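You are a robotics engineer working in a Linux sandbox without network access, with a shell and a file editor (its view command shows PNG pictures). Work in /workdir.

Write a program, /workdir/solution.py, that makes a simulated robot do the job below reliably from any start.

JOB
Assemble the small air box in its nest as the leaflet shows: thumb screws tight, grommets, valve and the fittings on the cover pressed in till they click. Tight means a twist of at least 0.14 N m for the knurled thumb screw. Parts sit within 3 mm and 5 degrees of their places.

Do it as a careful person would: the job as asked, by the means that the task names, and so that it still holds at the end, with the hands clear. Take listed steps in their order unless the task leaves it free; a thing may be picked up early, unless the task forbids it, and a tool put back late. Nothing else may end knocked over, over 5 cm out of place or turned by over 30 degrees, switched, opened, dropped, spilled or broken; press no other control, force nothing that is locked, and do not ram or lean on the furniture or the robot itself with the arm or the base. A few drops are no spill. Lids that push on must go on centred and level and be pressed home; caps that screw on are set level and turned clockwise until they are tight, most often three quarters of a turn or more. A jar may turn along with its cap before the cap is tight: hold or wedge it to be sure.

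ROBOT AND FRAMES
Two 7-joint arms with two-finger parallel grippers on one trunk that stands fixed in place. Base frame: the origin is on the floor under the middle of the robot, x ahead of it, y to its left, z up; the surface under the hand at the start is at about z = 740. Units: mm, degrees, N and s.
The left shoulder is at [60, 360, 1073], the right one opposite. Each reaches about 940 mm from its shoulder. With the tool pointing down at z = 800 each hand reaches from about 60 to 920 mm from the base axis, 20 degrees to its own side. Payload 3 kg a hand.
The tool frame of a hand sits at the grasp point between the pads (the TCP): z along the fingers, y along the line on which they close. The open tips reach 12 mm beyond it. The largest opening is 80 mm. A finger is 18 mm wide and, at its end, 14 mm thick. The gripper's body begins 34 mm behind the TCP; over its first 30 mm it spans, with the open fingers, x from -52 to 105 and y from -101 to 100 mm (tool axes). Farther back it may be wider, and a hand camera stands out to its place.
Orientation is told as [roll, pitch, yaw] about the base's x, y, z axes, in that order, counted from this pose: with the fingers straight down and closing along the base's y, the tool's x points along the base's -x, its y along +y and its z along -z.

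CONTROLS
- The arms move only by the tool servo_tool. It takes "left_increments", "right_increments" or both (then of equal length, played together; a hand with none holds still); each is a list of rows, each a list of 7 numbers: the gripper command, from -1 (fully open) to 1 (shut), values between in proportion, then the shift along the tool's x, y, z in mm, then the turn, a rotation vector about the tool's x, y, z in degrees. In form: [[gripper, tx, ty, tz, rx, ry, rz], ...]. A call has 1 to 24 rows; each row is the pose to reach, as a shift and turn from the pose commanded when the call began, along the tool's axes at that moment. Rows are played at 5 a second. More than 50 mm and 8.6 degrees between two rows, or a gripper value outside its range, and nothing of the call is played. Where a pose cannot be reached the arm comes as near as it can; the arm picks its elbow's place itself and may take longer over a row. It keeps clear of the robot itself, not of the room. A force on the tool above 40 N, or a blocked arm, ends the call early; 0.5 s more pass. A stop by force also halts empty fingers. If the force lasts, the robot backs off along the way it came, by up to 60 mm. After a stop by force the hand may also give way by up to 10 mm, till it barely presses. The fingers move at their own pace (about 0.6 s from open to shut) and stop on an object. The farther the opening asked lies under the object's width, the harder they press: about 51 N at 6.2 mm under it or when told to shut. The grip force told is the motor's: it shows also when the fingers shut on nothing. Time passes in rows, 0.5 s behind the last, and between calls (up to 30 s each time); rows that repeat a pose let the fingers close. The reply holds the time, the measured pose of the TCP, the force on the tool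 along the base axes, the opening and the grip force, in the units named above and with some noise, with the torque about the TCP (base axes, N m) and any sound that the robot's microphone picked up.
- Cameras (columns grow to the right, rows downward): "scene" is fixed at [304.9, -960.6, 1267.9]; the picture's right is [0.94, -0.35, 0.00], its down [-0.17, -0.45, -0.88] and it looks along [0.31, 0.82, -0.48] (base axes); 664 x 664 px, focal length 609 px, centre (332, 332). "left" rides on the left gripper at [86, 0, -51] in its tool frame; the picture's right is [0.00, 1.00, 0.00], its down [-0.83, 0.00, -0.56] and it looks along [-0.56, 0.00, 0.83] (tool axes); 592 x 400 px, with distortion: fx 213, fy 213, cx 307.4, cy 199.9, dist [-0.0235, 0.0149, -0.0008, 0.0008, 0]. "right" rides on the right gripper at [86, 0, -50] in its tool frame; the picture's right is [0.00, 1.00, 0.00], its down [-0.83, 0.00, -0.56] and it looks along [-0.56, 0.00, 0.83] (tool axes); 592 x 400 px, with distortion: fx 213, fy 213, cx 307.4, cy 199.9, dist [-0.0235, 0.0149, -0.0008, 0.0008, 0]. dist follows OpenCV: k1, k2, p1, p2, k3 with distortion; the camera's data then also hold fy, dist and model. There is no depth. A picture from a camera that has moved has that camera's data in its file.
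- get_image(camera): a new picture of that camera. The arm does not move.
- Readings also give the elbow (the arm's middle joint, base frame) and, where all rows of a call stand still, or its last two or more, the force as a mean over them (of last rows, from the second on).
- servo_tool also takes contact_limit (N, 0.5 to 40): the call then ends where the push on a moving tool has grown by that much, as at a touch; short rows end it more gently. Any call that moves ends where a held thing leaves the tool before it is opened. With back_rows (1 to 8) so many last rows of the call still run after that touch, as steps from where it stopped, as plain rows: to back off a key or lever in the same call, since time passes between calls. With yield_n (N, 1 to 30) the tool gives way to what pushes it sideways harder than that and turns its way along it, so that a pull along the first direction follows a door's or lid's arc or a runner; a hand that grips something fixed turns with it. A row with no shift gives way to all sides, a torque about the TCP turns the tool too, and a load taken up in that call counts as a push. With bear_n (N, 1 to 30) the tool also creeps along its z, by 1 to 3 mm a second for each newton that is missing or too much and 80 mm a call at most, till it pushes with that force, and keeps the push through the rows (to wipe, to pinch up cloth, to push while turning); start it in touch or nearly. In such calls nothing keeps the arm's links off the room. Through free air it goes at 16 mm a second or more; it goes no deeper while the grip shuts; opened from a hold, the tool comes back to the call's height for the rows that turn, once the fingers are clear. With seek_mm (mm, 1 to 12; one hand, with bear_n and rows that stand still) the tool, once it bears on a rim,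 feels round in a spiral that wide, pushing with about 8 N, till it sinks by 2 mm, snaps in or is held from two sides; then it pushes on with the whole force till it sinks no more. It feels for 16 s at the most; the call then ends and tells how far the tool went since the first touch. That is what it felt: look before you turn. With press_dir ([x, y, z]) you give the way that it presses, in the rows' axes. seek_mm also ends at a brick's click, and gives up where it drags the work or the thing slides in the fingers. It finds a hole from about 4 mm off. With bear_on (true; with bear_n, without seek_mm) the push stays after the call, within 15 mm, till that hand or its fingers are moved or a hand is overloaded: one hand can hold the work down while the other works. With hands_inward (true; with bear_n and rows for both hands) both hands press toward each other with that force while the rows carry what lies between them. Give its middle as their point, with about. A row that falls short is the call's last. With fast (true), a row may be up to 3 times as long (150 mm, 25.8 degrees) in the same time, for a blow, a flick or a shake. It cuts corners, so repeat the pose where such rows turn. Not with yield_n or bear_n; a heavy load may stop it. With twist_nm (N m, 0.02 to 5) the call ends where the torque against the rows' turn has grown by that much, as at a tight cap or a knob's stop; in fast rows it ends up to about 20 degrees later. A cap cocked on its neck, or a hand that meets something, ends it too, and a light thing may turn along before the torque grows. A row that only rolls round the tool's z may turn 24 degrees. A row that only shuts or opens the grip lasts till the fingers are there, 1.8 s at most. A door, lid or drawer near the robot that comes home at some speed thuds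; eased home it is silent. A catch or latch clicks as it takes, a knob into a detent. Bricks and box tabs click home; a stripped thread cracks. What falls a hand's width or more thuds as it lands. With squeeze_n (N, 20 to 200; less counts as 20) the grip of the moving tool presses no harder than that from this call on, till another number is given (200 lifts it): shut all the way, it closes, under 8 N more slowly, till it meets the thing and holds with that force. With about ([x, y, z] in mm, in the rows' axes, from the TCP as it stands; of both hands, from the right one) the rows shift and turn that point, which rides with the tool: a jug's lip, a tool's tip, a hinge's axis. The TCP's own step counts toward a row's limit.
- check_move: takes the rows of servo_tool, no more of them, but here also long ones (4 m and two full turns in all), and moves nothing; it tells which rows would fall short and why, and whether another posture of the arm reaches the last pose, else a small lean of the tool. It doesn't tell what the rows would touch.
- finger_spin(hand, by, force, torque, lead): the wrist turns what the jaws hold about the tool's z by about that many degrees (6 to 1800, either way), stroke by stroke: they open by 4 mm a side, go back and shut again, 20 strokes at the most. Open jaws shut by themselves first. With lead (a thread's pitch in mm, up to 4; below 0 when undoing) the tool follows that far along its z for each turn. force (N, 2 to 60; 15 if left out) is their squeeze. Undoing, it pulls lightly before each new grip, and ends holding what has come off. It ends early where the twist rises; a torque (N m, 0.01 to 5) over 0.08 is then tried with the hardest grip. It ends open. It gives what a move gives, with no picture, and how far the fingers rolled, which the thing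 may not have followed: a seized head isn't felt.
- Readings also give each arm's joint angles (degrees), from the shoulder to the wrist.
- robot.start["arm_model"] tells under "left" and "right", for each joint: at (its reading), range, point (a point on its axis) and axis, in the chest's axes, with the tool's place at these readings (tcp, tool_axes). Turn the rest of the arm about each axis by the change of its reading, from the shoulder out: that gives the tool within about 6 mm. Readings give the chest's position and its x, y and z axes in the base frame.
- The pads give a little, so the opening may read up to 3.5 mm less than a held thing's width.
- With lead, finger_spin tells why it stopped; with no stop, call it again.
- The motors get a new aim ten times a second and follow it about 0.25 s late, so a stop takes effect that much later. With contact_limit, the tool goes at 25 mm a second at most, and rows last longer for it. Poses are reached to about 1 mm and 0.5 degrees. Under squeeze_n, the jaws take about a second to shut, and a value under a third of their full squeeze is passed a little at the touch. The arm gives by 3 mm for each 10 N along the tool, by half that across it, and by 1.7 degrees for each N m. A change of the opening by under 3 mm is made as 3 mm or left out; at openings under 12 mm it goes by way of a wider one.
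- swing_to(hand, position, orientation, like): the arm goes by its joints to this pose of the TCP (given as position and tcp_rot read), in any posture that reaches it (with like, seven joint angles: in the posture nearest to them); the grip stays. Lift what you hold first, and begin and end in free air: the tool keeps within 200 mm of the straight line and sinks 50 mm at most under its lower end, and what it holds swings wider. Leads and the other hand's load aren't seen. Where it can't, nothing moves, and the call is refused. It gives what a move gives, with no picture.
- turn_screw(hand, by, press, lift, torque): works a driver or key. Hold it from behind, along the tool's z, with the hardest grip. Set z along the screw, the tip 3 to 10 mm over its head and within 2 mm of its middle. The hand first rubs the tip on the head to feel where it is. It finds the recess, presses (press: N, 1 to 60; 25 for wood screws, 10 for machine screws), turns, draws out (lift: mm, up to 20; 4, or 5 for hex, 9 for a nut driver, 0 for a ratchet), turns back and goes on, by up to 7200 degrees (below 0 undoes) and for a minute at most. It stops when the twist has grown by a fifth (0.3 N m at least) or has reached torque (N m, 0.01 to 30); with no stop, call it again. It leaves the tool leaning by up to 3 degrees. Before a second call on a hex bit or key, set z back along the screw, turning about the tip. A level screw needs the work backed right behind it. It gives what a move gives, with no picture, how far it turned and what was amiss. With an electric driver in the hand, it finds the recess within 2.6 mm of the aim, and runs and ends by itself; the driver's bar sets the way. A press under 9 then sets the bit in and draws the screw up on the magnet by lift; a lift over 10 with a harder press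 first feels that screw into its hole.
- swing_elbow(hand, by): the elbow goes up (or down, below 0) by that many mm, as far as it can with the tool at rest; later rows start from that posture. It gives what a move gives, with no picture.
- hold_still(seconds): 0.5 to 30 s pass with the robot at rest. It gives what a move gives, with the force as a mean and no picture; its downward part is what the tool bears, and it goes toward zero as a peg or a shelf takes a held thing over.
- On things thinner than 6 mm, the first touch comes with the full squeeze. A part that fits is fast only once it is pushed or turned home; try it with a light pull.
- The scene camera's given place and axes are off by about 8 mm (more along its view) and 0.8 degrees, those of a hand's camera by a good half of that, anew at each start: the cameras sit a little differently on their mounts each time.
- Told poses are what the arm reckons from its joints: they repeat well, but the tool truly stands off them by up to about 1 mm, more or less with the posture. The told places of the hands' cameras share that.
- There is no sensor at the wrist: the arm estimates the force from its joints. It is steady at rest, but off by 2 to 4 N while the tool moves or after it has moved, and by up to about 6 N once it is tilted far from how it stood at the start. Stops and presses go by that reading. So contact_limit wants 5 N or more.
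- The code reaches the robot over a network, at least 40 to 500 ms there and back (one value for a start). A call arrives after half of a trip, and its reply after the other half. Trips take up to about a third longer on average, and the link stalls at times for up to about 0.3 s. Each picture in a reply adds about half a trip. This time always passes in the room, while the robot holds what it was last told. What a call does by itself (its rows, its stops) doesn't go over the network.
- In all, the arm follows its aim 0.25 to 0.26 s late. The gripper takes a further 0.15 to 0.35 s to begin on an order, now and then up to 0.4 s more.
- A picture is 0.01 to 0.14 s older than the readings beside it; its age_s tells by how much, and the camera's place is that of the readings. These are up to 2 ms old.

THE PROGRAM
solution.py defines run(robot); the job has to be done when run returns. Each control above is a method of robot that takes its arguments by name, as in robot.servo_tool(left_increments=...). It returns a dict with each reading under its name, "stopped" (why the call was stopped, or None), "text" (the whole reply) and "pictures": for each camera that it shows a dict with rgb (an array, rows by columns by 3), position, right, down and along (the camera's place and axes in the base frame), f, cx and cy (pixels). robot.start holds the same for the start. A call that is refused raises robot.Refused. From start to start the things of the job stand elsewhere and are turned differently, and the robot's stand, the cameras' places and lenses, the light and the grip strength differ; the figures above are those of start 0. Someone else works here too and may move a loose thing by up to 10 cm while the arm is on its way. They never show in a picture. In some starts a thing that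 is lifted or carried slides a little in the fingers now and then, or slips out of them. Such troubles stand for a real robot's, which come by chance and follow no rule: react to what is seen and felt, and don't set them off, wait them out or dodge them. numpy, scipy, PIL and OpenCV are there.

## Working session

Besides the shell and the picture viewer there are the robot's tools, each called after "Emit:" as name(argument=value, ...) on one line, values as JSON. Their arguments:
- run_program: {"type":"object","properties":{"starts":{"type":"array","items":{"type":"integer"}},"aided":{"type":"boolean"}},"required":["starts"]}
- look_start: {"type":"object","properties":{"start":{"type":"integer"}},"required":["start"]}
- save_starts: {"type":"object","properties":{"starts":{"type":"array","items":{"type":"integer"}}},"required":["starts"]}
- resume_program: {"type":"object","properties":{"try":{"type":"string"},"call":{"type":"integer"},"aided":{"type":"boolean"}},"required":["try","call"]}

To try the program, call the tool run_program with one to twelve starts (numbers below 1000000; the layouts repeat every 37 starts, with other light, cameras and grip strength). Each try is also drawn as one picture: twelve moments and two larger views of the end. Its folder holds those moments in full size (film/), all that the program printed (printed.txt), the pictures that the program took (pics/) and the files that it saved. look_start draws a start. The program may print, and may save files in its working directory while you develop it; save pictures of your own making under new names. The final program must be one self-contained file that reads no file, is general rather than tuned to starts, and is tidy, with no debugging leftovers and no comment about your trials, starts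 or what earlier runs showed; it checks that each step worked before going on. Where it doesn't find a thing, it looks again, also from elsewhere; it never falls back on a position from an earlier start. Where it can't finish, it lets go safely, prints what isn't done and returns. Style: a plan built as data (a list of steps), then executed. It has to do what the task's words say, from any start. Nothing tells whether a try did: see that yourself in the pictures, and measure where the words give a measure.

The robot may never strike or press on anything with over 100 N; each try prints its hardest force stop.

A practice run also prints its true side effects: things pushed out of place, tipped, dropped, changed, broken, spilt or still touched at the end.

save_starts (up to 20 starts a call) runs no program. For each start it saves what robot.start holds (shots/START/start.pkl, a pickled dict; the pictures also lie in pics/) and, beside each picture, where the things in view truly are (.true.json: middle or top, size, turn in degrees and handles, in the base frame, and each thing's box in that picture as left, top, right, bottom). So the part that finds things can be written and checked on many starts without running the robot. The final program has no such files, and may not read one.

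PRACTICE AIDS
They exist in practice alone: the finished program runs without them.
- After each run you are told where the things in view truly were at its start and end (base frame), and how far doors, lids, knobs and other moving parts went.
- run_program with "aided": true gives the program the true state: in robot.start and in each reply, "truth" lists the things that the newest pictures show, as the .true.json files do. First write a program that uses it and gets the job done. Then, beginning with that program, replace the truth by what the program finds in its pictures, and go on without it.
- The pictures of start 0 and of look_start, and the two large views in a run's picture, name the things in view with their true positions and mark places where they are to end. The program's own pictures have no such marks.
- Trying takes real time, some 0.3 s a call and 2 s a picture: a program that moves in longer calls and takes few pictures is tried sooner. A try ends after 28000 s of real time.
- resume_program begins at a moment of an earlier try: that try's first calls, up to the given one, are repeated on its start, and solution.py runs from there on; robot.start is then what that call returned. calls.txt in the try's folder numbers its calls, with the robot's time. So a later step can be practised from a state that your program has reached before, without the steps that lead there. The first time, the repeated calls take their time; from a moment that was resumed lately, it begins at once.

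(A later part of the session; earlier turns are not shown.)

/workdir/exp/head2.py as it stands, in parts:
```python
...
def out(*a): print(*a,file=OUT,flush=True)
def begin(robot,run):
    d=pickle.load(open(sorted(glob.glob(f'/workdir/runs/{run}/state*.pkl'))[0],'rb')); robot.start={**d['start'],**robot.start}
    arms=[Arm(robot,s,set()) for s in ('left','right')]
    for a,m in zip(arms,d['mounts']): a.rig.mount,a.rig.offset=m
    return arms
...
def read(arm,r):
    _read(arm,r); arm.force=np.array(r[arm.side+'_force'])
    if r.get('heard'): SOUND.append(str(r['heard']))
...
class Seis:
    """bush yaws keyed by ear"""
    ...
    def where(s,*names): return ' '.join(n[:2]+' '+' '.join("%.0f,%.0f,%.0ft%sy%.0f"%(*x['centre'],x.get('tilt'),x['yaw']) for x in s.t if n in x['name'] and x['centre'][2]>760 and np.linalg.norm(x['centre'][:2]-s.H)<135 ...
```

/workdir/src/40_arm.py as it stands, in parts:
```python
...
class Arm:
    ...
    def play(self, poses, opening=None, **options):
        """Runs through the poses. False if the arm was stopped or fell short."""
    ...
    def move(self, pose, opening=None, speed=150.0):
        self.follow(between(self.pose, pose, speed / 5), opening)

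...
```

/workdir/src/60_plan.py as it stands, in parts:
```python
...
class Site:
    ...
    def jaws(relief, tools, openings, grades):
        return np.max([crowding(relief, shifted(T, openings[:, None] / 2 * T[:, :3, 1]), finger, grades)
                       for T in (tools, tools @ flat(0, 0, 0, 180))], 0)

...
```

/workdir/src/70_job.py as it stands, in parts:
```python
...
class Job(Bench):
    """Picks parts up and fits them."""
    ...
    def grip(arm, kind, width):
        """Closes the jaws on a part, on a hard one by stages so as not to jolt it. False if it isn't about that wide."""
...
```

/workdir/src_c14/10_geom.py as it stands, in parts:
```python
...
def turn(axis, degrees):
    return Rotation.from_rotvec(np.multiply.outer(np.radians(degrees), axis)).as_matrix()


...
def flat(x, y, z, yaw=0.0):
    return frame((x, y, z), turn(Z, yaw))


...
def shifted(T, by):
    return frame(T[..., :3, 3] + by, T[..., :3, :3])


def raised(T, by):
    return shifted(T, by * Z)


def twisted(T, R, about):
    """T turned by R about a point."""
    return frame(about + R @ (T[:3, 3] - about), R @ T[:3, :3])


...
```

```bash
cd /workdir; sed -n 261,500p src/70_job.py
```

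```text
        """Whether a part lies in a seat, if not yet pressed home."""
        symmetry, offset = HANDLING[seat.kind].symmetry, inverse(self.seated(seat).pose) @ thing.pose
        offset[2, 3] -= np.clip(offset[2, 3], 0, seat.rest)
        distance, turned = min((gap(flat(0, 0, 0, k * 360 / symmetry), offset) for k in range(symmetry)), key=lambda g: g[1])
        return distance < 2 and (tilt(offset) < 8 if symmetry > 2 else turned < (1.5 if thing.shape.radius > 50 else 4))

    def set_aside(self, thing):
        if self.examine(self.nearer_arm(thing.middle), thing):
            self.carry(thing, None)

    def riders(self, thing):
        """The small loose parts that lie within a thing's outline."""
        outline = cv2.convexHull(thing.skin[:, :2].astype("f4"))
        return [t for t in self.loose() if t.kind in SMALL and max(cv2.pointPolygonTest(outline, tuple(p[:2]), True) for p in t.skin[::5]) > 1]

    def caged(self, thing):
        """Whether a part lies low in a cell of the grid, where the fingers can hardly get at it."""
        return tilt(thing.pose) > 15 and thing.skin[:, 2].min() < TABLE + 4 and any(thing in self.riders(t) for t in self.loose("grid"))

    def uncage(self, thing):
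        """Frees a caged part by lifting the grid away. False if it isn't caged, or if that can't be done."""
        if not self.caged(thing) or self.faults["grid"] > 2 or not self.way(self.the("grid"), None):
            return False
        self.faults["grid"] += 1
        grid = self.the("grid")
        for rider in self.riders(grid):
            if not self.caged(rider):
                self.set_aside(rider)
        self.set_aside(grid)
        return True

    def clear_off(self, thing):
        for rider in self.riders(thing):
            self.set_aside(rider)

    def drag(self, thing):
        """Draws a part out of a tight spot, or into easier reach. False if there is no way to do so."""
        found = stroke(thing, self.arms, self.relief(thing), self.sore, self.random)
        if found:
            arm, tool, shift = found
            self.sore.append(tool)
            self.travel(arm, raised(tool, 14), 0)
            if arm.feel(raised(tool, -3)) < 6:
                start = arm.pose
                arm.play(between(start, shifted(start, shift), 5), contact_limit=15)
                thing.pose = shifted(thing.pose, (arm.pose - start)[:3, 3] * (0.8, 0.8, 0))
            arm.move(raised(arm.pose, 25), speed=70)
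            self.forget(thing)
            next(self.search(thing.kind))
        return bool(found)

    def make_room(self, thing):
        """Sets aside the nearest loose thing that may be in the way of the hand."""
        def distance(other):
            return np.linalg.norm(other.skin - thing.middle, axis=1).min()

        for other in sorted((t for t in self.loose() if t is not thing and distance(t) < 160), key=distance):
            if self.way(other, None):
                return self.set_aside(other)

    def carry(self, thing, seat):
        """Takes a part to its seat, by way of the table if one grasp won't do, and gives it as it lies then."""
        for toll in range(2, 14, 2):
            way = self.way(thing, seat, toll)
            failures = sum(np.linalg.norm(tool[:3, 3] - thing.middle) < 30 for tool in self.sore)
            if (not way or way[0].effort > 4 and failures % 3 == 2) and self.drag(thing):
                raise Setback(f"the {thing.kind} had to be drawn into the open first")
            if not way:
                if seat:
                    self.make_room(thing)
                raise Setback(f"there was no way to grip the {thing.kind}")
            arm, end = self.arms[way[0].arm], way[0].end
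            if seat and end.seat is seat:
                base = None
                if seat.kind in LARGE:      # it will hide its base, so that is looked at first
                    self.travel(arm, raised(way[0].give, 60), 80)
                    base = self.sighted(self.the(seat.base), [arm.look()])
                return self.insert(self.take(way[0]), seat, base)
            thing = self.insert(self.take(way[0]), end.seat) if end.seat else self.set_down(self.take(way[0]), end)
            if not self.examine(self.arms[way[len(way) > 1].arm], thing) and seat:
                raise Setback(f"the {thing.kind} is not where it was set down")
            if not seat:
                return thing
        raise Setback(f"the {thing.kind} does not come to lie as needed")

    def fit_part(self, seat):
        """Finds a part and puts it in its place. One that lies there already is left, unless that has been tried."""
        thing = next((t for t in self.loose(seat.kind) if self.faults[seat] < 2 and self.lies_in(t, seat)), None)
        if not thing:
            self.clear_off(self.seated(seat))
            thing = self.find(seat)
            if thing.kind in LARGE:
                self.clear_off(thing)
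            thing = self.carry(thing, seat)
        if thing.shape.radius > 50 and not self.locate(thing, seat):        # the others are checked in later steps
            raise Setback(f"the {seat.kind} does not lie true")
        self.fitted[seat] = thing

    def unfit(self, arm, seat, why):
        """Takes note that a part is not in its place after all, and that the one under it has to be checked."""
        self.faults[seat] += 1
        self.pressed.discard(seat)
        self.done -= {step for step in self.done if step.seat is seat
                      or step.action is Job.press and step.seat.lines_up(seat)}
        self.examine(arm, self.fitted.pop(seat))
        return Setback(why)

    def inspect(self, seat):
        """Looks whether a part is still in its seat."""
        thing, relief = self.fitted[seat], self.relief(self.fitted[seat])
        arm, top = self.nearer_arm(thing.middle), thing.skin[thing.skin[:, 2] > thing.skin[:, 2].max() - 7]
        views = self.look_round(arm, top[::len(top) // 30], (125, 155, 195), 2, relief)
        seen = judged(fit(thing, views, self.beside(thing), (4, 3, 2, 1.5), LEVEL), views, self.beside(thing), relief)
        if seen.score < 0.12 or gap(seen.pose, thing.pose)[0] > 4:
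            raise self.unfit(arm, seat, f"the {seat.kind} has left its place")

    def stance(self, tools, opening, thing):
        """The best arm and the best of some tool poses for working on a thing; no pose if there is no room."""
        relief, prices = self.relief(thing), []
        for arm in self.arms:
            postures, room = arm.chain.solve(np.concatenate([tools, [arm.pose]]))[0], arm.chain.leeway(tools)
            prices.append(abs(postures[:-1] - postures[-1]).max(1) / 300 + 3 * (arm is not self.nearer_arm(thing.middle))
                          + np.where(room > 0, 5 * (1 - room / 40).clip(0) ** 2, np.inf))
        prices += relief.crowding(tools, BODY, BODY_GRADES) + relief.crowding(tools, finger_points(opening), FINGER_GRADES) \
            + angle(tools[:, :3, 2], -Z) / 4
        arm, k = np.unravel_index(np.argmin(prices), prices.shape)
        return self.arms[arm], tools[k] if prices[arm, k] < np.inf else None

    def press(self, seat):
        """Pushes a part home with the shut fingertips, harder and harder till it has clicked. A grommet may bear its bush."""
        upper = next((other for other in self.fitted if other.kind == "bush" and other.lines_up(seat)), seat)
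        thing, home = self.fitted[upper], self.seated(upper)
        top = place(home.pose, (0, 0, thing.shape.skin[:, 2].max()))
        arm, tool = self.stance(fingertips(top, (0, -12, 12, -24, 24)), 0, thing)
        if tool is None or self.relief(thing).at(top) > top[2]:     # it was pressed before, and has since been built over
            return
        if seat in self.pressed:
            self.inspect(upper)
        self.travel(arm, raised(tool, seat.entry + 5), 0)
        high = arm.feel(raised(tool, -4)) - 4
        if -3 < high < seat.rest + 3:
            arm.bear(seat.push, 8)
            for pace in (1, 2.5, 4.5) if upper.rest else ():
                if not (self.heard & CLICKS or seat.rest > 3 and seat in self.pressed) or arm.pose[2, 3] - tool[2, 3] > 3:
                    arm.bear(15)
                    arm.play([raised(arm.pose, -depth) for depth in np.arange(pace, 16, pace)])
                    arm.bear(8)
            high = arm.pose[2, 3] - tool[2, 3]
        arm.move(raised(tool, 25), speed=70)
        leeway = 3.5 if seat.rest and self.heard & CLICKS else 2.4
        self.heard -= CLICKS
        if abs(high) > leeway:
            raise self.unfit(arm, upper, f"the {upper.kind} does not sit as deep as it should")
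        thing.pose = home.pose
        self.pressed.add(seat)

    def grip_screw(self, screw):
        """Closes the jaws on the head of a screw. Gives the arm, and whether they have it."""
        arm, head = self.stance(fingertips(place(screw.pose, (0, 0, 43.5 - TIP)), [0]), 32, screw)
        if head is None:
            raise Setback("there is no room for the hand at a screw")
        self.travel(arm, raised(head, 25), 32)
        nest = self.the("nest")     # aiming by the nest, the jaws draw the box to the middle of its play
        head = shifted(head, 0.7 * (place(self.sighted(nest, [arm.look()]).pose @ inverse(nest.pose), screw.middle) - screw.middle) * (1, 1, 0))
        arm.settle(raised(head, 18))
        if arm.feel(head) < 3:
            arm.settle(head)
            if self.grip(arm, "screw", SCREW_HEAD):
                return arm, True
        arm.jaws(32)
        return arm, False

    def start_screw(self, seat):
        """Spins a screw half way in, so that the cover can still give to the others."""
        screw = self.fitted[seat]
        screw.pose = raised(self.the("housing").pose @ COVER.pose @ seat.pose, -0.5)
        arm, gripped = self.grip_screw(screw)
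        if not gripped:
            raise self.unfit(arm, seat, "a screw does not stand in its hole")
        roll = arm.joints[6]
        arm.spin(900)
        arm.jaws(32)
        arm.roll_to(roll)
        screw.pose = raised(screw.pose, -2)

    def tighten(self, seat):
        """Spins a screw down onto the cover, and gives it a last turn with the hardest grip."""
        screw = self.fitted[seat]
        arm, gripped = self.grip_screw(screw)
        roll = arm.joints[6]
        if not (gripped and any(arm.spin(1800) for _ in range(4))):
            arm.jaws(32)
            arm.roll_to(roll)
            raise Setback("a screw does not draw down")
        screw.pose[2, 3] = self.seated(seat, -5.5).pose[2, 3]
        for _ in range(6):
            arm.jaws(32)
            arm.roll_to(roll)
            self.grip(arm, "screw", SCREW_HEAD)
            arm.jaws(0, squeeze_n=200)
            arm.play([arm.pose @ flat(0, 0, 0, a) for a in range(3, 46, 3)], twist_nm=0.3)
            if "torque" in arm.trouble:
                arm.play([arm.pose @ flat(0, 0, 0, a) for a in range(3, 19, 3)])
                return arm.jaws(32)
        arm.jaws(32)
        raise Setback("a screw does not get tight")

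    def hands_clear(self):
        for arm in self.arms:
            self.park(arm)

    def lay_down(self, arm):
        """Gets rid of a load: on a free spot if it can, else where the hand is."""
        for _ in range(3):
            try:
                arm.play(between(arm.pose, raised(arm.pose, 20), 14))
                self.check_load(arm, arm.look())
                return self.set_down(arm)
            except Setback as setback:
                if isinstance(setback, Lost) or not arm.held:
                    return
        arm.feel(raised(arm.pose, TABLE - arm.pose[2, 3]))
        self.release(arm, arm.opening + 12)

    def recover(self):
        """After a setback: hands up, and what they hold back on the table. What they have lost is looked for at once."""
        for arm in self.arms:
            load = arm.held
            if load:
                self.lay_down(arm)
            if arm.pose[2, 3] < TABLE + 160:
                arm.play(between(arm.pose, raised(arm.pose, 30), 14))
            if arm.held:
                self.last_seen[load.kind], arm.held = place(arm.pose, load.middle), None
                self.refuted.clear()
                next(self.search(load.kind))

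    def review(self):
        """Looks over the whole bench again."""
        self.take_stock(self.look_over(self.whole, 225, 40, self.arms), self.whole)
```

```bash
cd /workdir; cat src/25_parts.py; cat tools/mkx.sh; sed -n 1,60p src/60_plan.py
```

```text
# --------------------------------------------------------------------- parts
# A part's z points up once it is fitted, and its origin is the middle of its underside.

SIGNS = (1, -1)
LUGS = [(70 * a, 77.1 * b) for a in SIGNS for b in SIGNS]
EARS = [(-118, -34), (118, -34), (118, 34)]
VALVE_BOSS, BUNG_BOSS, ELBOW_BOSS, SENSOR_BOSS, TUBE = (-55.9, -22.1), (-47.3, 27.6), (-57.6, -23.3), (-12.1, -18.1), (46, 0)


def walls(z0, z1, lx, ly, thick):
    """Four unseen walls inside a rectangle."""
    return [slab(z0, z1, lx - 6, thick, at=(0, s * (ly - thick) / 2), drawn=False) for s in SIGNS] \
        + [slab(z0, z1, thick, ly - 6, at=(s * (lx - thick) / 2, 0), drawn=False) for s in SIGNS]


def housing():
    pieces = [slab(7.7, 9.5, 178, 118, drawn=False), slab(59, 62, 195.7, 135.7, 11.8, solid=False), window(62, 174.5, 114.5, 7),
              rod(9.5, 19.3, 19.3, at=VALVE_BOSS), bore(19.3, 10.9, at=VALVE_BOSS),
              rod(-121, -88, 34, T=ALONG_X, at=(-33, 24)),
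              *walls(9.5, 59, 180, 120, 3), *walls(59, 62, 195.7, 135.7, 10.6)]
    for at in LUGS:
        pieces += [rod(45, 62.2, 17.5, at=at, sides=16), bore(62.2, 4.4, at=at, sides=16)]
    for x, y in EARS:
        pieces += [rod(21, 24.8, 29.8, at=(x, y)), bore(24.8, 15.5, at=(x, y)),
                   slab(21, 24.8, 28, 25, at=(np.sign(x) * 104, y), drawn=False),
                   slab(24.8, 36, 13, 25, at=(np.sign(x) * 96.5, y), drawn=False)]
    for x, s in itertools.product((-74, -21.2, -14.8, 30, 74), SIGNS):
        pieces.append(slab(9.5, 33.3, 2.7, 7, at=(x, s * 53.8)))
    return pieces


def cover():
    pieces = [slab(0, 7, 195.6, 135.6, 11.7), slab(7, 22.7, 180, 120, 11, taper=5), rod(22.7, 57.6, 44, at=TUBE),
              bore(57.6, 41.2, at=TUBE), slab(22.7, 31.7, 18.3, 24.1, 2, at=SENSOR_BOSS),
              window(31.7, 9.4, 13.5, deep=14, at=SENSOR_BOSS)]
    for at in LUGS:
        pieces += [rod(0, 10, 17.2, at=at, sides=16), bore(10, 6.1, at=at, sides=16)]
    for at in (BUNG_BOSS, ELBOW_BOSS):
        pieces += [rod(22.7, 31.5, 19, 16, at=at, sides=16), bore(31.5, 11.6, at=at, sides=16)]
    return pieces


def grid():
    pieces = [slab(0, 8.6, 171.1, 111.1, 6.7, solid=False), window(8.6, 164.1, 104.1, 3), slab(0, 9, 164, 10.7),
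              *walls(0, 8.6, 171.1, 111.1, 3.5)]
    for s in SIGNS:
        pieces += [slab(0, 8, 2.5, 104, at=(s * 27.9, 0)), slab(0, 6, 1.8, 104, at=(s * 57.6, 0))]
        pieces += [slab(0, 6, 54, 1.8, at=(s * 55, t * 27.8)) for t in SIGNS]
    return pieces


def nest():
    """The nest and the two trays that are screwed down behind it, in the housing's frame."""
    pieces = [slab(0, 7.7, 282, 150.2, 7, colour="steel"),
              *(slab(7.7, 22, 10, 20, at=at, drawn=False) for at in ((-96, -5), (96, 0))),
              *(slab(7.7, 24, 30, 10, at=np.sign(at) * (62, 65.5), drawn=False) for at in LUGS),
              slab(0, 19.3, 289.7, 95.9, 6, at=(0, 165.3), colour="blue"), slab(0, 12.3, 249.8, 95.7, 6, at=(290, 165.2), colour="blue"),
              window(12.3, 114.3, 3.6, deep=12, at=(231.8, 137.1)), window(12.3, 9.6, 13.6, deep=12, at=(198.2, 183.1)),
              bore(12.3, 13, at=(254, 185), sides=16)]
    for y, row in ((142.3, (15, 15, 15, 8.7, 8.7, 8.7)), (188.3, (11, 6.1, 6.1, 6.1, 6.1, 12.9))):
        pieces += [bore(19.3, d, at=(48 * k - 120, y), sides=16) for k, d in enumerate(row)]
    return pieces


def leaflet():
    """The leaflet on its stand, with some of its printed lines."""
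    def strip(y0, y1, z):
        return np.array([(210, y1, z), (-210, y1, z), (-210, y0, z), (210, y0, z)])

    sheet = frame((0, 0, 5.3), turn(X, 60))
    return [Piece(strip(-2.5, 200, 0), strip(149, 153, 262.5), drawn=False), window(0, 420, 297, at=(0, 148.5), T=sheet),
            window(0, 402, 87, at=(0, 51.5), T=sheet), window(0, 160.8, 87, at=(-40.2, 51.5), T=sheet)]


def room():
    """The back wall and the two cartons at it, in the housing's frame."""
    return [slab(0, 500, 1500, 20, at=(0, 447)), slab(0, 119, 142, 180, T=flat(610.3, 321.5, 0, 93.7), colour="card"),
            slab(0, 85, 130, 200, T=flat(-601.2, 330.8, 0, 83), colour="card")]


SHAPES = {
    "housing": Shape(housing(), 3),
    "nest": Shape(nest(), 4),
    "leaflet": Shape(leaflet(), 10),
    "room": Shape(room(), 25),
    "cover": Shape(cover(), 3),
    "grid": Shape(grid(), 3),
    "filter": Shape([slab(0, 19.9, 167.2, 106.2, 4, colour="paper"), slab(19.9, 22.7, 185.8, 125.7, 7.8, solid=False),
                     window(22.7, 161.8, 103.8, 3), *walls(19.9, 22.7, 185.8, 125.7, 11.5),
                     slab(19.9, 24.4, 110, 50, drawn=False), slab(22.7, 36, 50.9, 10.5)], 3),
    "baffle": Shape([slab(0, 21.7, 2.5, 111.6), slab(14, 22, 11.8, 39.4)]
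                    + [window(1.25, 7.6, 10.7, at=(-8.2, 15.9 * k - 39.75), T=flat(0, 0, 0, side) @ ALONG_X)
                       for k in range(6) for side in (0, 180)]),
    "grommet": Shape(lathe((10.1, 13), (18, 21.6)) + [bore(18, 9.1)]),
    "bush": Shape(lathe((17.1, 7.2), (25, 13.4)) + [bore(25, 5.4)]),
    "valve": Shape(lathe((8, 9.2), (18, 15.5)) + [bore(18, 8.5)]),
    "screw": Shape(lathe((16.2, 4.9), (32.6, 11), (43, 21.3))),
    "bung": Shape(lathe((8, 10.5), (10, 19), (21, 15.7))),
    "straightener": Shape(lathe((13.5, 39.2), (26, 11.9))),
    "cap": Shape(lathe((1.5, 55.1), (12, 51.1), (26.2, 41.3))),
    "elbow": Shape(lathe((8, 10.8), (10, 18.7), (27.5, 15.7), (30.5, 15.7, 10.7))
                   + [rod(0, 25.8, 10.6, T=ALONG_X, at=(-21.9, 0))]),
    "sensor": Shape([slab(0, 11.1, 12.6, 8.6), slab(11.1, 24.1, 26, 18.1), slab(14.5, 23.1, 14.1, 14.1, at=(20, 0), colour="blue")]),
}
mkx () 
{ 
    cat src/[1-7]*.py exp/head2.py $1 > solution.py;
    python3 -c "import solution"
}

# ------------------------------------------------------------ planning grasps

@dataclass(frozen=True)
class Grip:
    """Two faces of a part: their middle, the part's axis that joins them, their distance and half their length."""
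    middle: tuple
    axis: str
    width: float
    half: float
    price: float = 0.0


@dataclass(frozen=True)
class Handling:
    """How a kind of part is gripped and set down."""
    grips: tuple
    symmetry: int = 24      # how many turns about its axis look alike
    rests: tuple = (0, 90)  # the tilts at which it may be set down on the table
    rights: float = 8       # how far off such a tilt it may be let go
    squeeze: float = 30
    soft: bool = False
    shaky: float = 0        # the price of standing it on the table, where it may topple
    large: bool = False
    holes: tuple = ()       # where its underside comes to lie when it is stood in a hole of the trays
    rolls: tuple = (0,)     # by how much the jaws may be askew as they close, so that the part tips into line


def waist(z0, z1, width, price=0.0):
    return Grip((0, 0, (z0 + z1) / 2), "y", width, (z1 - z0) / 2, price)


def ends(height, half):
    return Grip((0, 0, height / 2), "z", height, half, 0.8)


HANDLING = {
    "grommet": Handling((waist(10.1, 18, 21.6), waist(0, 10, 13, 0.8), ends(18, 6)), rests=(0, 90, 180), rights=16, soft=True),
    "bush": Handling((waist(17.1, 25, 13.4), waist(2, 14, 7.2, 0.8), ends(25, 3.5)), rests=(80,), rights=16),
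    "valve": Handling((waist(8, 18, 15.5), waist(0, 8, 9.2, 0.8), ends(18, 4.5)), rests=(0, 90, 180), soft=True),
    "baffle": Handling((Grip((0, 0, 18), "x", 11.8, 4), *(Grip((0, s * 32, 16), "x", 2.5, 5, 1.5) for s in SIGNS),
                        *(Grip((s * 4.6, 0, 18), "y", 39.4, 4, 2) for s in SIGNS)),
                       2, (0, 72), 0, shaky=4, holes=((231.8, 137.1, 2),), rolls=(0, -9, 9, -18, 18, -27, 27)),
    "grid": Handling((waist(1, 9, 10.7), *(Grip((s * 42, 0, 5), "y", 10.7, 4, 1.5) for s in SIGNS),
                      *(Grip((0, s * 53.8, 4.6), "y", 3.5, 4, 4) for s in SIGNS),
                      *(Grip((s * 27.9, t * 18, 4.5), "x", 2.5, 3.5, 4) for s in SIGNS for t in SIGNS)),
                     2, (0,), 0, 40, large=True),
    "filter": Handling((waist(23.5, 36, 10.5),), 2, (0,), 0, 40, large=True),
    "cover": Handling((Grip((*TUBE, 48), "x", 44, 9),), 1, (0,), 0, 50, large=True),
    "screw": Handling((waist(32.6, 43, 21.3), waist(16.5, 27, 11, 0.8), ends(43, 2.4)), rests=(75,), rights=16, squeeze=40),
    "bung": Handling((waist(11, 21, 15.7), waist(0, 7, 10.5, 0.8), ends(21, 5)), rests=(0, 98, 180)),
    "elbow": Handling((waist(13, 27, 15.7), Grip((9, 0, 21.9), "x", 33.7, 5), ends(30.5, 5)), 1, (90,), squeeze=40,
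                      holes=((254, 185, 4.3), (-24, 142.3, 11.3), (-120, 142.3, 11.3))),
    "sensor": Handling((waist(11.1, 24.1, 18.1), Grip((7, 0, 18.8), "x", 40, 4.3), ends(24.1, 4.3)), 1, (0, 90), squeeze=40),
    "straightener": Handling((waist(14, 26, 11.9), waist(0, 13.5, 39.2, 0.8)), rests=(0,)),
    "cap": Handling((waist(12.8, 26.2, 41.3), waist(2, 12, 55.1, 1.5)), rests=(0,)),
}
OPENINGS = ((14, 0), (8, 0.4), (4.5, 1.5))      # how much wider than the part the jaws may open, and at what price

@functools.cache
```

```bash
cd /workdir; cat exp/debug.py; cat tools/L.sh; ls runs | tail -30
```

```text
# ======================= development only =======================
import pickle,time,os,resource,sys
np.set_printoptions(precision=1,suppress=True,linewidth=200)
SEIS=os.path.exists('/workdir/SEIS')
CAP=4500
LOG=open('log.txt','w'); ST=dict(call=0,job=None,views=[],step=-1)
def log(*a):
    j=ST['job']; t=max(x.reply['t'] for x in j.arms) if j else 0
    print(f'[{ST["call"]} {t:.0f}s]',*a,file=LOG,flush=True)
class Counting:
    def __init__(s,r): s.r=r; s.start=r.start; s.Refused=r.Refused
    def __getattr__(s,n):
        def f(**k):
            ST['call']+=1; r=getattr(s.r,n)(**k)
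            if n.startswith('swing'): log('     ',n)
            if r.get('heard'): log('     heard',r['heard'])
            if r.get('stopped') and 'changed by as much' not in r['stopped']: log('     stopped:',r['stopped'][:200])
            for key in r:
                if 'out of reach' in key and n!='swing_elbow': log('     ',key,r[key],r.get(key.split()[0]+'_joint angles'))
            for side in ('left','right'):
                q=r.get(side+'_joint angles')
                if q is not None and (abs(q[2])>90)!=ST.get(side,False): ST[side]=abs(q[2])>90; log('      posture',side,q)
            return r
        return f
def loc(p): return place(inverse(ST['job'].the('housing').pose),p)
def dT(T):
    R=T[:3,:3]; l=angle(R[:,2],-Z); return f"{'u' if R[2,0]>0 else 'd'}{l:.0f}"+(f"r{abs(angle(R[:,1],Z)-90):.0f}" if abs(R[2,1])>.1 else '')+f"y{heading(T@frame(R=DOWN)):.0f}"
def dt(t): return f'{t.kind}{t.middle} t{tilt(t.pose):.0f} s{t.score:.2f}'
def wrap(cls,name,before=None,after=None):
    f=getattr(cls,name)
    @functools.wraps(f)
    def g(*a,**k):
        c=before(*a,**k) if before else None
        r=f(*a,**k)
        if after: after(c,r,*a,**k)
        return r
    setattr(cls,name,g)
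def _look(c,v,arm):
    j=ST['job']; v.call=ST['call']
    ST['views'].append(dict(call=ST['call'],side=arm.side,tool=arm.told,opening=arm.opening,mount=(arm.rig.mount,arm.rig.offset),who=sys._getframe(2).f_code.co_name,
        things=[(t.kind,t.pose.astype('f4')) for t in j.things],held=arm.held and (arm.held.kind,arm.held.pose)))
    with open('looks.pkl','ab') as f: pickle.dump(ST['views'].pop(),f)
wrap(Arm,'look',after=_look)
wrap(Arm,'feel',after=lambda c,r,arm,T,*a:log(f'    feel {r:.1f} z{arm.pose[2,3]:.1f} xy{(arm.pose-T)[:2,3]}','touch' if arm.trouble else ''))
wrap(Arm,'bear',lambda arm,*a,**k:arm.pose,lambda c,r,arm,*a,**k:log(f'    bear{a[:2]}{k or ""} d{(arm.pose-c)[:3,3]} z{arm.pose[2,3]:.1f} F{arm.force}'))
wrap(Arm,'read',after=lambda c,r,arm,rep:(setattr(arm,'force',np.array(rep[arm.side+'_force'])),'fingers rolled' in rep and log('    spin',rep['fingers rolled'],f'z{arm.pose[2,3]:.1f}','other',rep[('left' if arm.side=='right' else 'right')+'_force'])))
wrap(Bench,'take_stock',lambda j,*a:list(j.things),lambda c,r,j,v,*a:log(f'  stock({len(v)} views):',*[dt(t) for t in j.things if t not in c],'| missing',[k for k in j.wanted if j.missing(k)]))
wrap(Bench,'look_over',lambda j,box,*a:log('  look over',np.round(box)))
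wrap(Bench,'measured',after=lambda c,r,j,t,v:log('  measured',dt(r),'local',loc(r.middle),'moved %.1f %.0f'%(np.linalg.norm(r.middle-t.middle),angle(r.pose[:3,2],t.pose[:3,2])),f'(was s{t.score:.2f})'))
wrap(Bench,'examine',after=lambda c,r,j,arm,t:r or log('  REFUTED',dt(t)))
wrap(Bench,'sighted',after=lambda c,r,j,t,v:(t.kind in('housing','cover','nest') or len(v)==1) and log(f'    sighted {t.kind} {(r.pose-t.pose)[:3,3]} {heading(r.pose)-heading(t.pose):.1f} s{r.score:.2f} n{len(v)}' if r is not t else f'    sighted {t.kind} FAILED'))
wrap(Job,'way',after=lambda c,r,j,*a:log('  way',r and ' > '.join(f'{"LR"[m.arm]}{"*"*m.start.pinched} w{m.width:.0f}/{m.opening:.0f} {dT(m.take)}-{dT(m.give)} t{tilt(m.end.thing.pose):.0f}{"H"*bool(m.end.seat)} ({m.effort:.1f}/{m.price:.1f})' for m in r)))
wrap(Job,'check_load',lambda j,arm,v:arm.held,lambda c,r,j,arm,v:log(f'    load {arm.held.middle-c.middle} {rotvec(arm.held.pose[:3,:3]@c.pose[:3,:3].T)}',f's{arm.held.score:.2f}' if arm.held is not c else 'NOFIT',f'w{arm.opening} gf{arm.grip_force}'))
wrap(Job,'grip',after=lambda c,r,arm,k,w:log(f'    grip {bool(r)} w{arm.opening}/{w:.1f} gf{arm.grip_force}')); Job.grip=staticmethod(Job.grip)
wrap(Job,'insert',lambda j,arm,s,b=None:log('  insert'))
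wrap(Job,'set_down',lambda j,*a:log('  set_down'))
wrap(Job,'release',after=lambda c,r,j,*a:log('  released at',loc(r.pose[:3,3]),'tilt %.1f'%tilt(r.pose)))
wrap(Job,'lies_in',after=lambda c,r,j,t,s:sys._getframe(2).f_code.co_name=='locate' and log('  seat',t.kind,(inverse(j.seated(s).pose)@t.pose)[:3,3],'tilt %.1f yaw %.2f'%(tilt(t.pose),(heading(inverse(j.seated(s).pose)@t.pose)+90)%180-90)))
_stroke=stroke
def stroke(t,*a):
    r=_stroke(t,*a); log('  stroke',r and (r[0].side,dT(r[1]),r[1][:3,3]-t.middle,r[2])); return r
wrap(Arm,'unwind',lambda a:log('  unwind',a.joints))
wrap(Job,'has_slid',after=lambda c,r,j,a:r and log('  SLID'))
wrap(Job,'uncage',lambda j,t:j.caged(t) and log('  CAGED'))
wrap(Job,'stance',after=lambda c,r,j,*a:log('  stance',r[0].side,r[1] is not None and dT(r[1])))
def _play(c,r,arm,poses,*a,**k):
    if sys._getframe(2).f_code.co_name=='drag': log('    dragged',(arm.pose-c)[:3,3],arm.force,arm.trouble[:40])
    if sys._getframe(2).f_code.co_name=='<listcomp>' or sys._getframe(2).f_code.co_name=='squash': log(f'      squash {arm.asked:.1f} w{arm.opening} gf{arm.grip_force}')
    if sys._getframe(2).f_code.co_name=='tighten': log(f'    turn {heading(c)-heading(arm.pose):.0f} tz{-arm.torque[2]:.2f} gf{arm.grip_force}')
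wrap(Arm,'play',lambda arm,*a,**k:arm.pose,_play)
wrap(Arm,'jaws',after=lambda c,r,arm,o,**k:sys._getframe(2).f_code.co_name=='tighten' and log(f'    jaws {o} tz{-arm.torque[2]:.2f}'))
def seis(tag):
    if not ST.get('aided'): return
    p=ST['job'].arms[0].robot.get_image(camera='scene'); t=p['truth']; t=t['things'] if isinstance(t,dict) else t
    ST['job'].heard|={w for w in CLICKS|{'pop'} if w in str(p.get('heard'))}
    H=ST['job'].the('housing').pose
    f=lambda n,g:' '.join(g(x,place(inverse(H),np.array(x['centre'],float))) for x in sorted(t,key=lambda x:x['centre']) if n in x['name'] and np.linalg.norm((np.array(x['centre'])-H[:3,3])[:2])<135)
    log('      truth',tag,'bu',f('bush',lambda x,p:f"z{x['centre'][2]:.0f}y{x['yaw']:.0f}"),'gr',f('grommet',lambda x,p:f"{x['centre'][2]:.0f}"),'sc',f('screw',lambda x,p:"%.0f,%.0f,%.0f"%tuple(x['centre'])+f"t{x.get('tilt')}"),'co',f('cover',lambda x,p:"%.0f,%.0f,%.0f"%tuple(x['centre'])),'ho',f('housing',lambda x,p:"%.0f,%.0f"%tuple(x['centre'][:2])))
wrap(Job,'grip_screw',after=lambda *a:seis('grip')); wrap(Arm,'spin',after=lambda *a:seis('spin'))
wrap(Job,'insert',after=lambda *a:GROUP or seis('insert'))
_print=print
def print(*a,**k):
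    if 'file' not in k: log('!!',*a)
    _print(*a,**k)
SEATS=list(dict.fromkeys(s.seat for s in PLAN if s.seat))
_judged=judged
def judged(*a):
    r=_judged(*a)
    if sys._getframe(1).f_code.co_name=='inspect': log('  inspected',dt(r),loc(r.pose[:3,3]))
    return r
try: START=int(os.getcwd().split('start')[-1])
except ValueError: START=0
GROUP={9:'A',8:'B',7:'C'}.get(START//100000)      # stress runs: parts are dropped on purpose
KINDS={'A':('grommet','bush','baffle','valve'),'B':('grid','filter','cover','screw','bung','elbow','sensor','straightener','cap'),'C':('baffle','valve','grid','filter','cover','straightener','cap')}.get(GROUP)
NAME={'grid':'grid','filter':'filter','cap':'cap'}
RNG=np.random.default_rng(START)
def truth_of(kind):
    if not ST.get('aided'): return
    p=ST['job'].arms[0].robot.get_image(camera='scene'); t=p['truth']; t=t['things'] if isinstance(t,dict) else t
    log('      TRUTH',*[f"{x['name']}{loc(np.array(x['centre'],float)).round()}t{x.get('tilt')}" for x in t if kind in x['name']])
if GROUP:
    CAP=2300; ATTEMPTS=5; _follow=Arm.follow
    def follow(arm,poses,opening=None):
        if arm.held and ST.get('drop')==arm.held.kind and sys._getframe(1).f_code.co_name=='go':
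            ST['drop']=None; k=min(int(RNG.uniform(0.1,1.25)*len(poses)),len(poses)); poses=poses+poses[-1:]*3; w=arm.opening+10
            arm.play(poses[:max(k-6,1)]); rows=arm.rows(poses[max(k-6,1):k+3])
            for r in rows[arm.side+'_increments'][-3:]: r[0]=1-w/40
            arm.read(arm.robot.servo_tool(**rows)); arm.jaws(w); log('  DROPPED',arm.held.kind,'at',loc(place(arm.pose,arm.held.middle)),f'{k}/{len(poses)-3}'); truth_of(arm.held.kind)
            raise Lost('dropped on purpose')
        return _follow(arm,poses,opening)
    Arm.follow=follow
def state(j):
    ix=j.things.index
    return dict(things=[(t.kind,t.pose,t.score) for t in j.things],seats=[(SEATS.index(s),ix(t),0) for s,t in j.fitted.items()],mounts=[(a.rig.mount,a.rig.offset) for a in j.arms],sore=j.sore,last=j.last_seen,call=ST['call'],start=ST['start'],done=[PLAN.index(s) for s in j.done],heard=[j.heard])
def restore(j,d):
    j.things=[Thing(k,SHAPES[k],T,s) for k,T,s in d['things'] for k in [k.replace('trays','nest')]]; j.fitted={SEATS[s]:j.things[t] for s,t,a in d['seats']}; j.last_seen=d['last']; j.done={PLAN[m] for n in d['done'] for m in ([n] if n<14 or int(RESUME[0][:3])>42 else {14:[14,15,16,17],15:[18,19,20,21]}.get(n,[n+6]))}
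    j.heard.update(*d['heard']); j.pressed={s.seat for s in j.done if s.action is Job.press}
    for a,m in zip(j.arms,d['mounts']): a.rig.mount,a.rig.offset=m
def run(robot):
    d=RESUME and pickle.load(open(f'/workdir/runs/{RESUME[0]}/state{RESUME[1]}.pkl','rb'))
    if d: robot.start={**d['start'],**robot.start}; ST['call']=d['call']
    ST['start']={k:v for k,v in robot.start.items() if k not in('pictures','truth')}
    job=Job(Counting(robot),Counter(s.seat.kind for s in PLAN if s.action is Job.fit_part)); ST['job']=job; tries=job.tries
    if d: restore(job,d)
    ST['aided']='truth' in robot.start or SEIS
    if GROUP: job.done|={s for s in PLAN if s.seat and (s.seat.kind not in KINDS or s.action in(Job.start_screw,Job.tighten,Job.inspect) or s.seat in SCREWS[2:])}; dropped=set()
    while (to_do:=[s for s in PLAN if s not in job.done]) and tries[to_do[0]]<ATTEMPTS:
        step=to_do[0]; n=PLAN.index(step)
        if n>=STOP or job.arms[0].reply['t']>CAP or job.arms[1].reply['t']>CAP or os.path.exists('stop') or os.path.exists('../stop'): break
        if n and not os.path.exists(f'state{n}.pkl'): job.arms[0].play([job.arms[0].pose]); pickle.dump(state(job),open(f'state{n}.pkl','wb'))
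        if GROUP and step.action is Job.fit_part and step not in dropped:
            dropped.add(step); ST['drop']=step.seat.kind if RNG.random()<(1 if step.seat.kind=='baffle' else 0.6) else None
        log(f'STEP {n} {step.action.__name__} {step.seat.kind if step.seat else ""} try {tries[step]+1} cpu {time.process_time():.0f}'); attempt(job,step)
        if GROUP and step.seat and step not in job.done and tries[step]>=ATTEMPTS and step.seat is not COVER:
            log('!! GIVEN UP',step); truth_of(step.seat.kind); job.done|={s for s in PLAN if s.seat and s.seat.lines_up(step.seat) and s.seat.kind not in LARGE or s is step}
        if n>1 and not GROUP and step.action not in (Job.inspect,Job.locate_base): seis('')
        if n==0: log('leaflet',[(loc(t.pose[:3,3]),round(t.score,2)) for t in job.things if t.kind=='leaflet'],'mounts',*[(a.rig.mount[:3,3],rotvec(a.rig.mount[:3,:3]),a.rig.offset) for a in job.arms])
    if to_do: attempt(job,PLAN[-1])
    print(f'FAILED at {n}' if to_do else 'DONE',f't={job.arms[1].reply["t"]:.0f} cpu={time.process_time():.0f} mem={resource.getrusage(0).ru_maxrss/1e3:.0f}')
L () 
{ 
    awk -v a=$2 -v b=$3 '{c=substr($1,2)+0; if(c>=a&&c<=b) print}' runs/$1/log.txt | grep -av swing_elbow | cut -c1-${4:-170}
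}
052_start149
052_start150
052_start151
052_start152
052_start153
052_start154
052_start155
052_start156
052_start157
053_start800026
053_start800027
053_start800028
053_start800029
053_start800031
053_start900004
053_start900021
053_start900027
053_start900030
053_start900035
054_start158
054_start159
054_start160
054_start161
054_start162
054_start163
054_start164
054_start165
054_start166
054_start167
055_start165
```

```bash
cd /workdir; sed -n 1,91p src/10_geom.py | grep -A2 "^def " | grep -v '^--' | head -70
cat >> exp/head2.py <<'E'
def variant():
    L=open('/workdir/queue').read().split('\n'); open('/workdir/queue','w').write('\n'.join(L[1:])); out('VARIANT',L[0]); return L[0].split()
E
cat > exp/j2.py <<'E'
def run(robot):
    V=variant(); A,R=begin(robot,'054_start165'); A.asked=0; S=Seis(robot,(560,100)); top=A.pose; rng=np.random.default_rng(int(V[1]))
    v=V[0]
    if v=='high': A.move(raised(top,3))
    if v=='low': A.move(raised(top,-3),speed=10); out(' moved',A.force,S(),S.where('screw','cover'))
    if v=='held':
        for k in range(1,8): A.move(raised(top,-k),speed=10); out(' moved',k,A.force,S(),S.where('screw','cover'))
    if v=='roll': A.move(top@flat(0,0,0,40))
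    if v=='wait': robot.hold_still(seconds=5); out(' waited',S())
    if v=='slow': A.jaws(A.opening+3.2)
    else: A.jaws(35)
    out('first',S(),S.where('screw','cover','grommet'))
    for k in range(int(V[2])):
        A.jaws(32); A.move(raised(top,-5)); Job.grip(A,'screw',21.3); base=A.pose; g=S()
        A.play([base@flat(0,0,0,-8),base@flat(0,0,0,-16)]+[raised(base@flat(0,0,0,-16),z) for z in (3,6,9,9)]); l=S(); f=A.force
        h=rng.uniform(3,8); ti=rng.uniform(0,3); d=rng.uniform(0,360); roll=rng.uniform(-40,40); off=rng.normal(0,0.3,2)
        T=twisted(raised(base@flat(0,0,0,roll),h),turn(turn(Z,d)@X,ti),base[:3,3]-(0,0,25))
        A.move(shifted(T,(*off,0))); m=S(); w=S.where('screw'); f2=A.force
        A.jaws(35); out(k,f'h{h:.1f} t{ti:.1f} d{d:.0f} r{roll:.0f}',off,'grip',g,'lift',l,f[2],'move',m,f2,w,'REL',S(),S.where('screw','cover'))
        if not any('bush' in x['name'] and abs(x['centre'][2]-771)<2 for x in S.t): break
E
. tools/mkx.sh; mkx exp/j2.py; printf 'same 0 0\nhigh 1 20\nheld 2 20\n' > queue
```

```text
def unit(v):
    return v / np.maximum(np.linalg.norm(v, axis=-1, keepdims=True), 1e-9)

def turn(axis, degrees):
    return Rotation.from_rotvec(np.multiply.outer(np.radians(degrees), axis)).as_matrix()

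def rotvec(R):
    return Rotation.from_matrix(R).as_rotvec(degrees=True)

def angle(a, b):
    return np.degrees(np.arccos(np.clip(np.sum(unit(a) * unit(b), -1), -1, 1)))

def swing(a, b):
    """The least rotation that takes direction a to direction b."""
    axis = np.cross(a, b)
def frame(p=(0, 0, 0), R=np.eye(3)):
    T = np.zeros(np.broadcast_shapes(np.shape(p)[:-1], np.shape(R)[:-2]) + (4, 4))
    T[..., :3, :3], T[..., :3, 3], T[..., 3, 3] = R, p, 1
def flat(x, y, z, yaw=0.0):
    return frame((x, y, z), turn(Z, yaw))

def inverse(T):
    R = np.swapaxes(T[..., :3, :3], -1, -2)
    return frame(-(R @ T[..., :3, 3:])[..., 0], R)
def place(T, points):
    return np.asarray(points, float) @ T[:3, :3].T + T[:3, 3]

def shifted(T, by):
    return frame(T[..., :3, 3] + by, T[..., :3, :3])

def raised(T, by):
    return shifted(T, by * Z)

def twisted(T, R, about):
    """T turned by R about a point."""
    return frame(about + R @ (T[:3, 3] - about), R @ T[:3, :3])
def heading(T):
    return np.degrees(np.arctan2(T[1, 0], T[0, 0]))

def tilt(T):
    return angle(T[..., :3, 2], Z)

def gap(A, B):
    """Distance and angle between two frames."""
    return np.linalg.norm(A[:3, 3] - B[:3, 3]), np.linalg.norm(rotvec(A[:3, :3].T @ B[:3, :3]))
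```

Emit:
resume_program(try="054_start165", call=855, aided=true)

```text
start 165: the program ran to its end; ended at 1353 s after 3 calls; force stops 0; side effects: ab grommet on the floor; picture: runs/056_start165/film.png
truly, at the start (base frame, mm): water baffle middle [697.0, -132.0, 753.0], turned 0.0 degrees; support grid middle [775.0, 429.0, 744.0], turned 3.0 degrees; small filter element middle [441.0, 437.0, 758.0], turned 126.0 degrees; small air box cover middle [439.0, -253.0, 769.0], turned -166.0 degrees; brass bush middle [547.0, 276.0, 752.0], turned -63.0 degrees; brass bush middle [867.0, -189.0, 752.0], turned 30.0 degrees; brass bush middle [496.0, -83.0, 752.0], turned 158.0 degrees; flow straightener middle [786.0, -343.0, 753.0], turned 6.0 degrees; mounting grommet middle [672.0, 423.0, 749.0], turned -46.0 degrees; mounting grommet middle [494.0, 273.0, 749.0], turned -73.0 degrees; mounting grommet middle [823.0, -147.0, 749.0], turned -60.0 degrees; knurled thumb screw middle [657.0, 269.0, 748.0], turned 128.0 degrees; knurled thumb screw middle [748.0, 124.0, 765.0], turned -90.0 degrees; knurled thumb screw middle [748.0, 76.0, 765.0], turned -90.0 degrees; knurled thumb screw middle [658.0, 328.0, 748.0], turned 92.0 degrees; drain valve middle [720.0, 356.0, 749.0], turned 14.0 degrees
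truly, at the end (base frame, mm): small air box cover middle [560.0, 99.0, 832.0], turned -90.0 degrees; brass bush middle [530.0, -158.0, 746.0], turned 100.0 degrees; brass bush middle [594.0, -19.0, 771.0], turned -125.0 degrees; brass bush middle [527.0, 218.0, 772.0], turned 82.0 degrees; flow straightener middle [786.0, -343.0, 753.0], turned 6.0 degrees; mounting grommet middle [526.0, 218.0, 767.0], turned -143.0 degrees; mounting grommet middle [594.0, -19.0, 766.0], turned 100.0 degrees; knurled thumb screw middle [657.0, 269.0, 748.0], turned 128.0 degrees; knurled thumb screw middle [637.0, 29.0, 824.0], turned 147.0 degrees; knurled thumb screw middle [748.0, 76.0, 765.0], turned -90.0 degrees; knurled thumb screw middle [658.0, 328.0, 748.0], turned 92.0 degrees; blanking bung middle [700.0, -332.0, 750.0], turned 153.0 degrees; air temperature sensor middle [736.0, -98.0, 755.0], turned -90.0 degrees; breather elbow middle [597.0, -110.0, 748.0], turned -80.0 degrees; outlet dust cap middle [725.0, -250.0, 767.0], turned -92.0 degrees; small air box housing middle [560.0, 100.0, 775.0], turned -90.0 degrees
```

Emit:
resume_program(try="054_start165", call=855, aided=true)

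```text
start 165: the program ran to its end; ended at 1575 s after 244 calls; force stops 0; side effects: none; picture: runs/057_start165/film.png
truly, at the start (base frame, mm): water baffle middle [697.0, -132.0, 753.0], turned 0.0 degrees; support grid middle [775.0, 429.0, 744.0], turned 3.0 degrees; small filter element middle [441.0, 437.0, 758.0], turned 126.0 degrees; small air box cover middle [439.0, -253.0, 769.0], turned -166.0 degrees; brass bush middle [547.0, 276.0, 752.0], turned -63.0 degrees; brass bush middle [867.0, -189.0, 752.0], turned 30.0 degrees; brass bush middle [496.0, -83.0, 752.0], turned 158.0 degrees; flow straightener middle [786.0, -343.0, 753.0], turned 6.0 degrees; mounting grommet middle [672.0, 423.0, 749.0], turned -46.0 degrees; mounting grommet middle [494.0, 273.0, 749.0], turned -73.0 degrees; mounting grommet middle [823.0, -147.0, 749.0], turned -60.0 degrees; knurled thumb screw middle [657.0, 269.0, 748.0], turned 128.0 degrees; knurled thumb screw middle [748.0, 124.0, 765.0], turned -90.0 degrees; knurled thumb screw middle [748.0, 76.0, 765.0], turned -90.0 degrees; knurled thumb screw middle [658.0, 328.0, 748.0], turned 92.0 degrees; drain valve middle [720.0, 356.0, 749.0], turned 14.0 degrees
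truly, at the end (base frame, mm): small air box cover middle [560.0, 99.0, 832.0], turned -90.0 degrees; brass bush middle [527.0, -18.0, 771.0], turned 28.0 degrees; brass bush middle [595.0, -18.0, 771.0], turned 131.0 degrees; brass bush middle [526.0, 218.0, 771.0], turned 105.0 degrees; flow straightener middle [786.0, -343.0, 753.0], turned 6.0 degrees; mounting grommet middle [527.0, 218.0, 766.0], turned -137.0 degrees; mounting grommet middle [594.0, -18.0, 766.0], turned 100.0 degrees; mounting grommet middle [526.0, -18.0, 766.0], turned -31.0 degrees; knurled thumb screw middle [657.0, 269.0, 748.0], turned 128.0 degrees; knurled thumb screw middle [637.0, 30.0, 824.0], turned -166.0 degrees; knurled thumb screw middle [748.0, 76.0, 765.0], turned -90.0 degrees; knurled thumb screw middle [658.0, 328.0, 748.0], turned 92.0 degrees; blanking bung middle [700.0, -332.0, 750.0], turned 153.0 degrees; air temperature sensor middle [736.0, -98.0, 755.0], turned -90.0 degrees; breather elbow middle [597.0, -110.0, 748.0], turned -80.0 degrees; outlet dust cap middle [725.0, -250.0, 767.0], turned -92.0 degrees
```

Emit:
resume_program(try="054_start165", call=855, aided=true)

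```text
start 165: the program ran to its end; ended at 1578 s after 257 calls; force stops 0; side effects: none; picture: runs/058_start165/film.png
truly, at the start (base frame, mm): water baffle middle [697.0, -132.0, 753.0], turned 0.0 degrees; support grid middle [775.0, 429.0, 744.0], turned 3.0 degrees; small filter element middle [441.0, 437.0, 758.0], turned 126.0 degrees; small air box cover middle [439.0, -253.0, 769.0], turned -166.0 degrees; brass bush middle [547.0, 276.0, 752.0], turned -63.0 degrees; brass bush middle [867.0, -189.0, 752.0], turned 30.0 degrees; brass bush middle [496.0, -83.0, 752.0], turned 158.0 degrees; flow straightener middle [786.0, -343.0, 753.0], turned 6.0 degrees; mounting grommet middle [672.0, 423.0, 749.0], turned -46.0 degrees; mounting grommet middle [494.0, 273.0, 749.0], turned -73.0 degrees; mounting grommet middle [823.0, -147.0, 749.0], turned -60.0 degrees; knurled thumb screw middle [657.0, 269.0, 748.0], turned 128.0 degrees; knurled thumb screw middle [748.0, 124.0, 765.0], turned -90.0 degrees; knurled thumb screw middle [748.0, 76.0, 765.0], turned -90.0 degrees; knurled thumb screw middle [658.0, 328.0, 748.0], turned 92.0 degrees; drain valve middle [720.0, 356.0, 749.0], turned 14.0 degrees
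truly, at the end (base frame, mm): small air box cover middle [560.0, 99.0, 832.0], turned -90.0 degrees; brass bush middle [528.0, -21.0, 771.0], turned -85.0 degrees; brass bush middle [575.0, -40.0, 754.0], turned -121.0 degrees; brass bush middle [527.0, 218.0, 771.0], turned -36.0 degrees; flow straightener middle [786.0, -343.0, 753.0], turned 6.0 degrees; mounting grommet middle [527.0, 218.0, 766.0], turned -137.0 degrees; mounting grommet middle [511.0, -72.0, 749.0], turned -18.0 degrees; mounting grommet middle [525.0, -17.0, 766.0], turned -43.0 degrees; knurled thumb screw middle [657.0, 269.0, 748.0], turned 128.0 degrees; knurled thumb screw middle [637.0, 29.0, 824.0], turned 102.0 degrees; knurled thumb screw middle [748.0, 76.0, 765.0], turned -90.0 degrees; knurled thumb screw middle [658.0, 328.0, 748.0], turned 92.0 degrees; blanking bung middle [700.0, -332.0, 750.0], turned 153.0 degrees; air temperature sensor middle [736.0, -98.0, 755.0], turned -90.0 degrees; breather elbow middle [597.0, -110.0, 748.0], turned -80.0 degrees; outlet dust cap middle [725.0, -250.0, 767.0], turned -92.0 degrees
```

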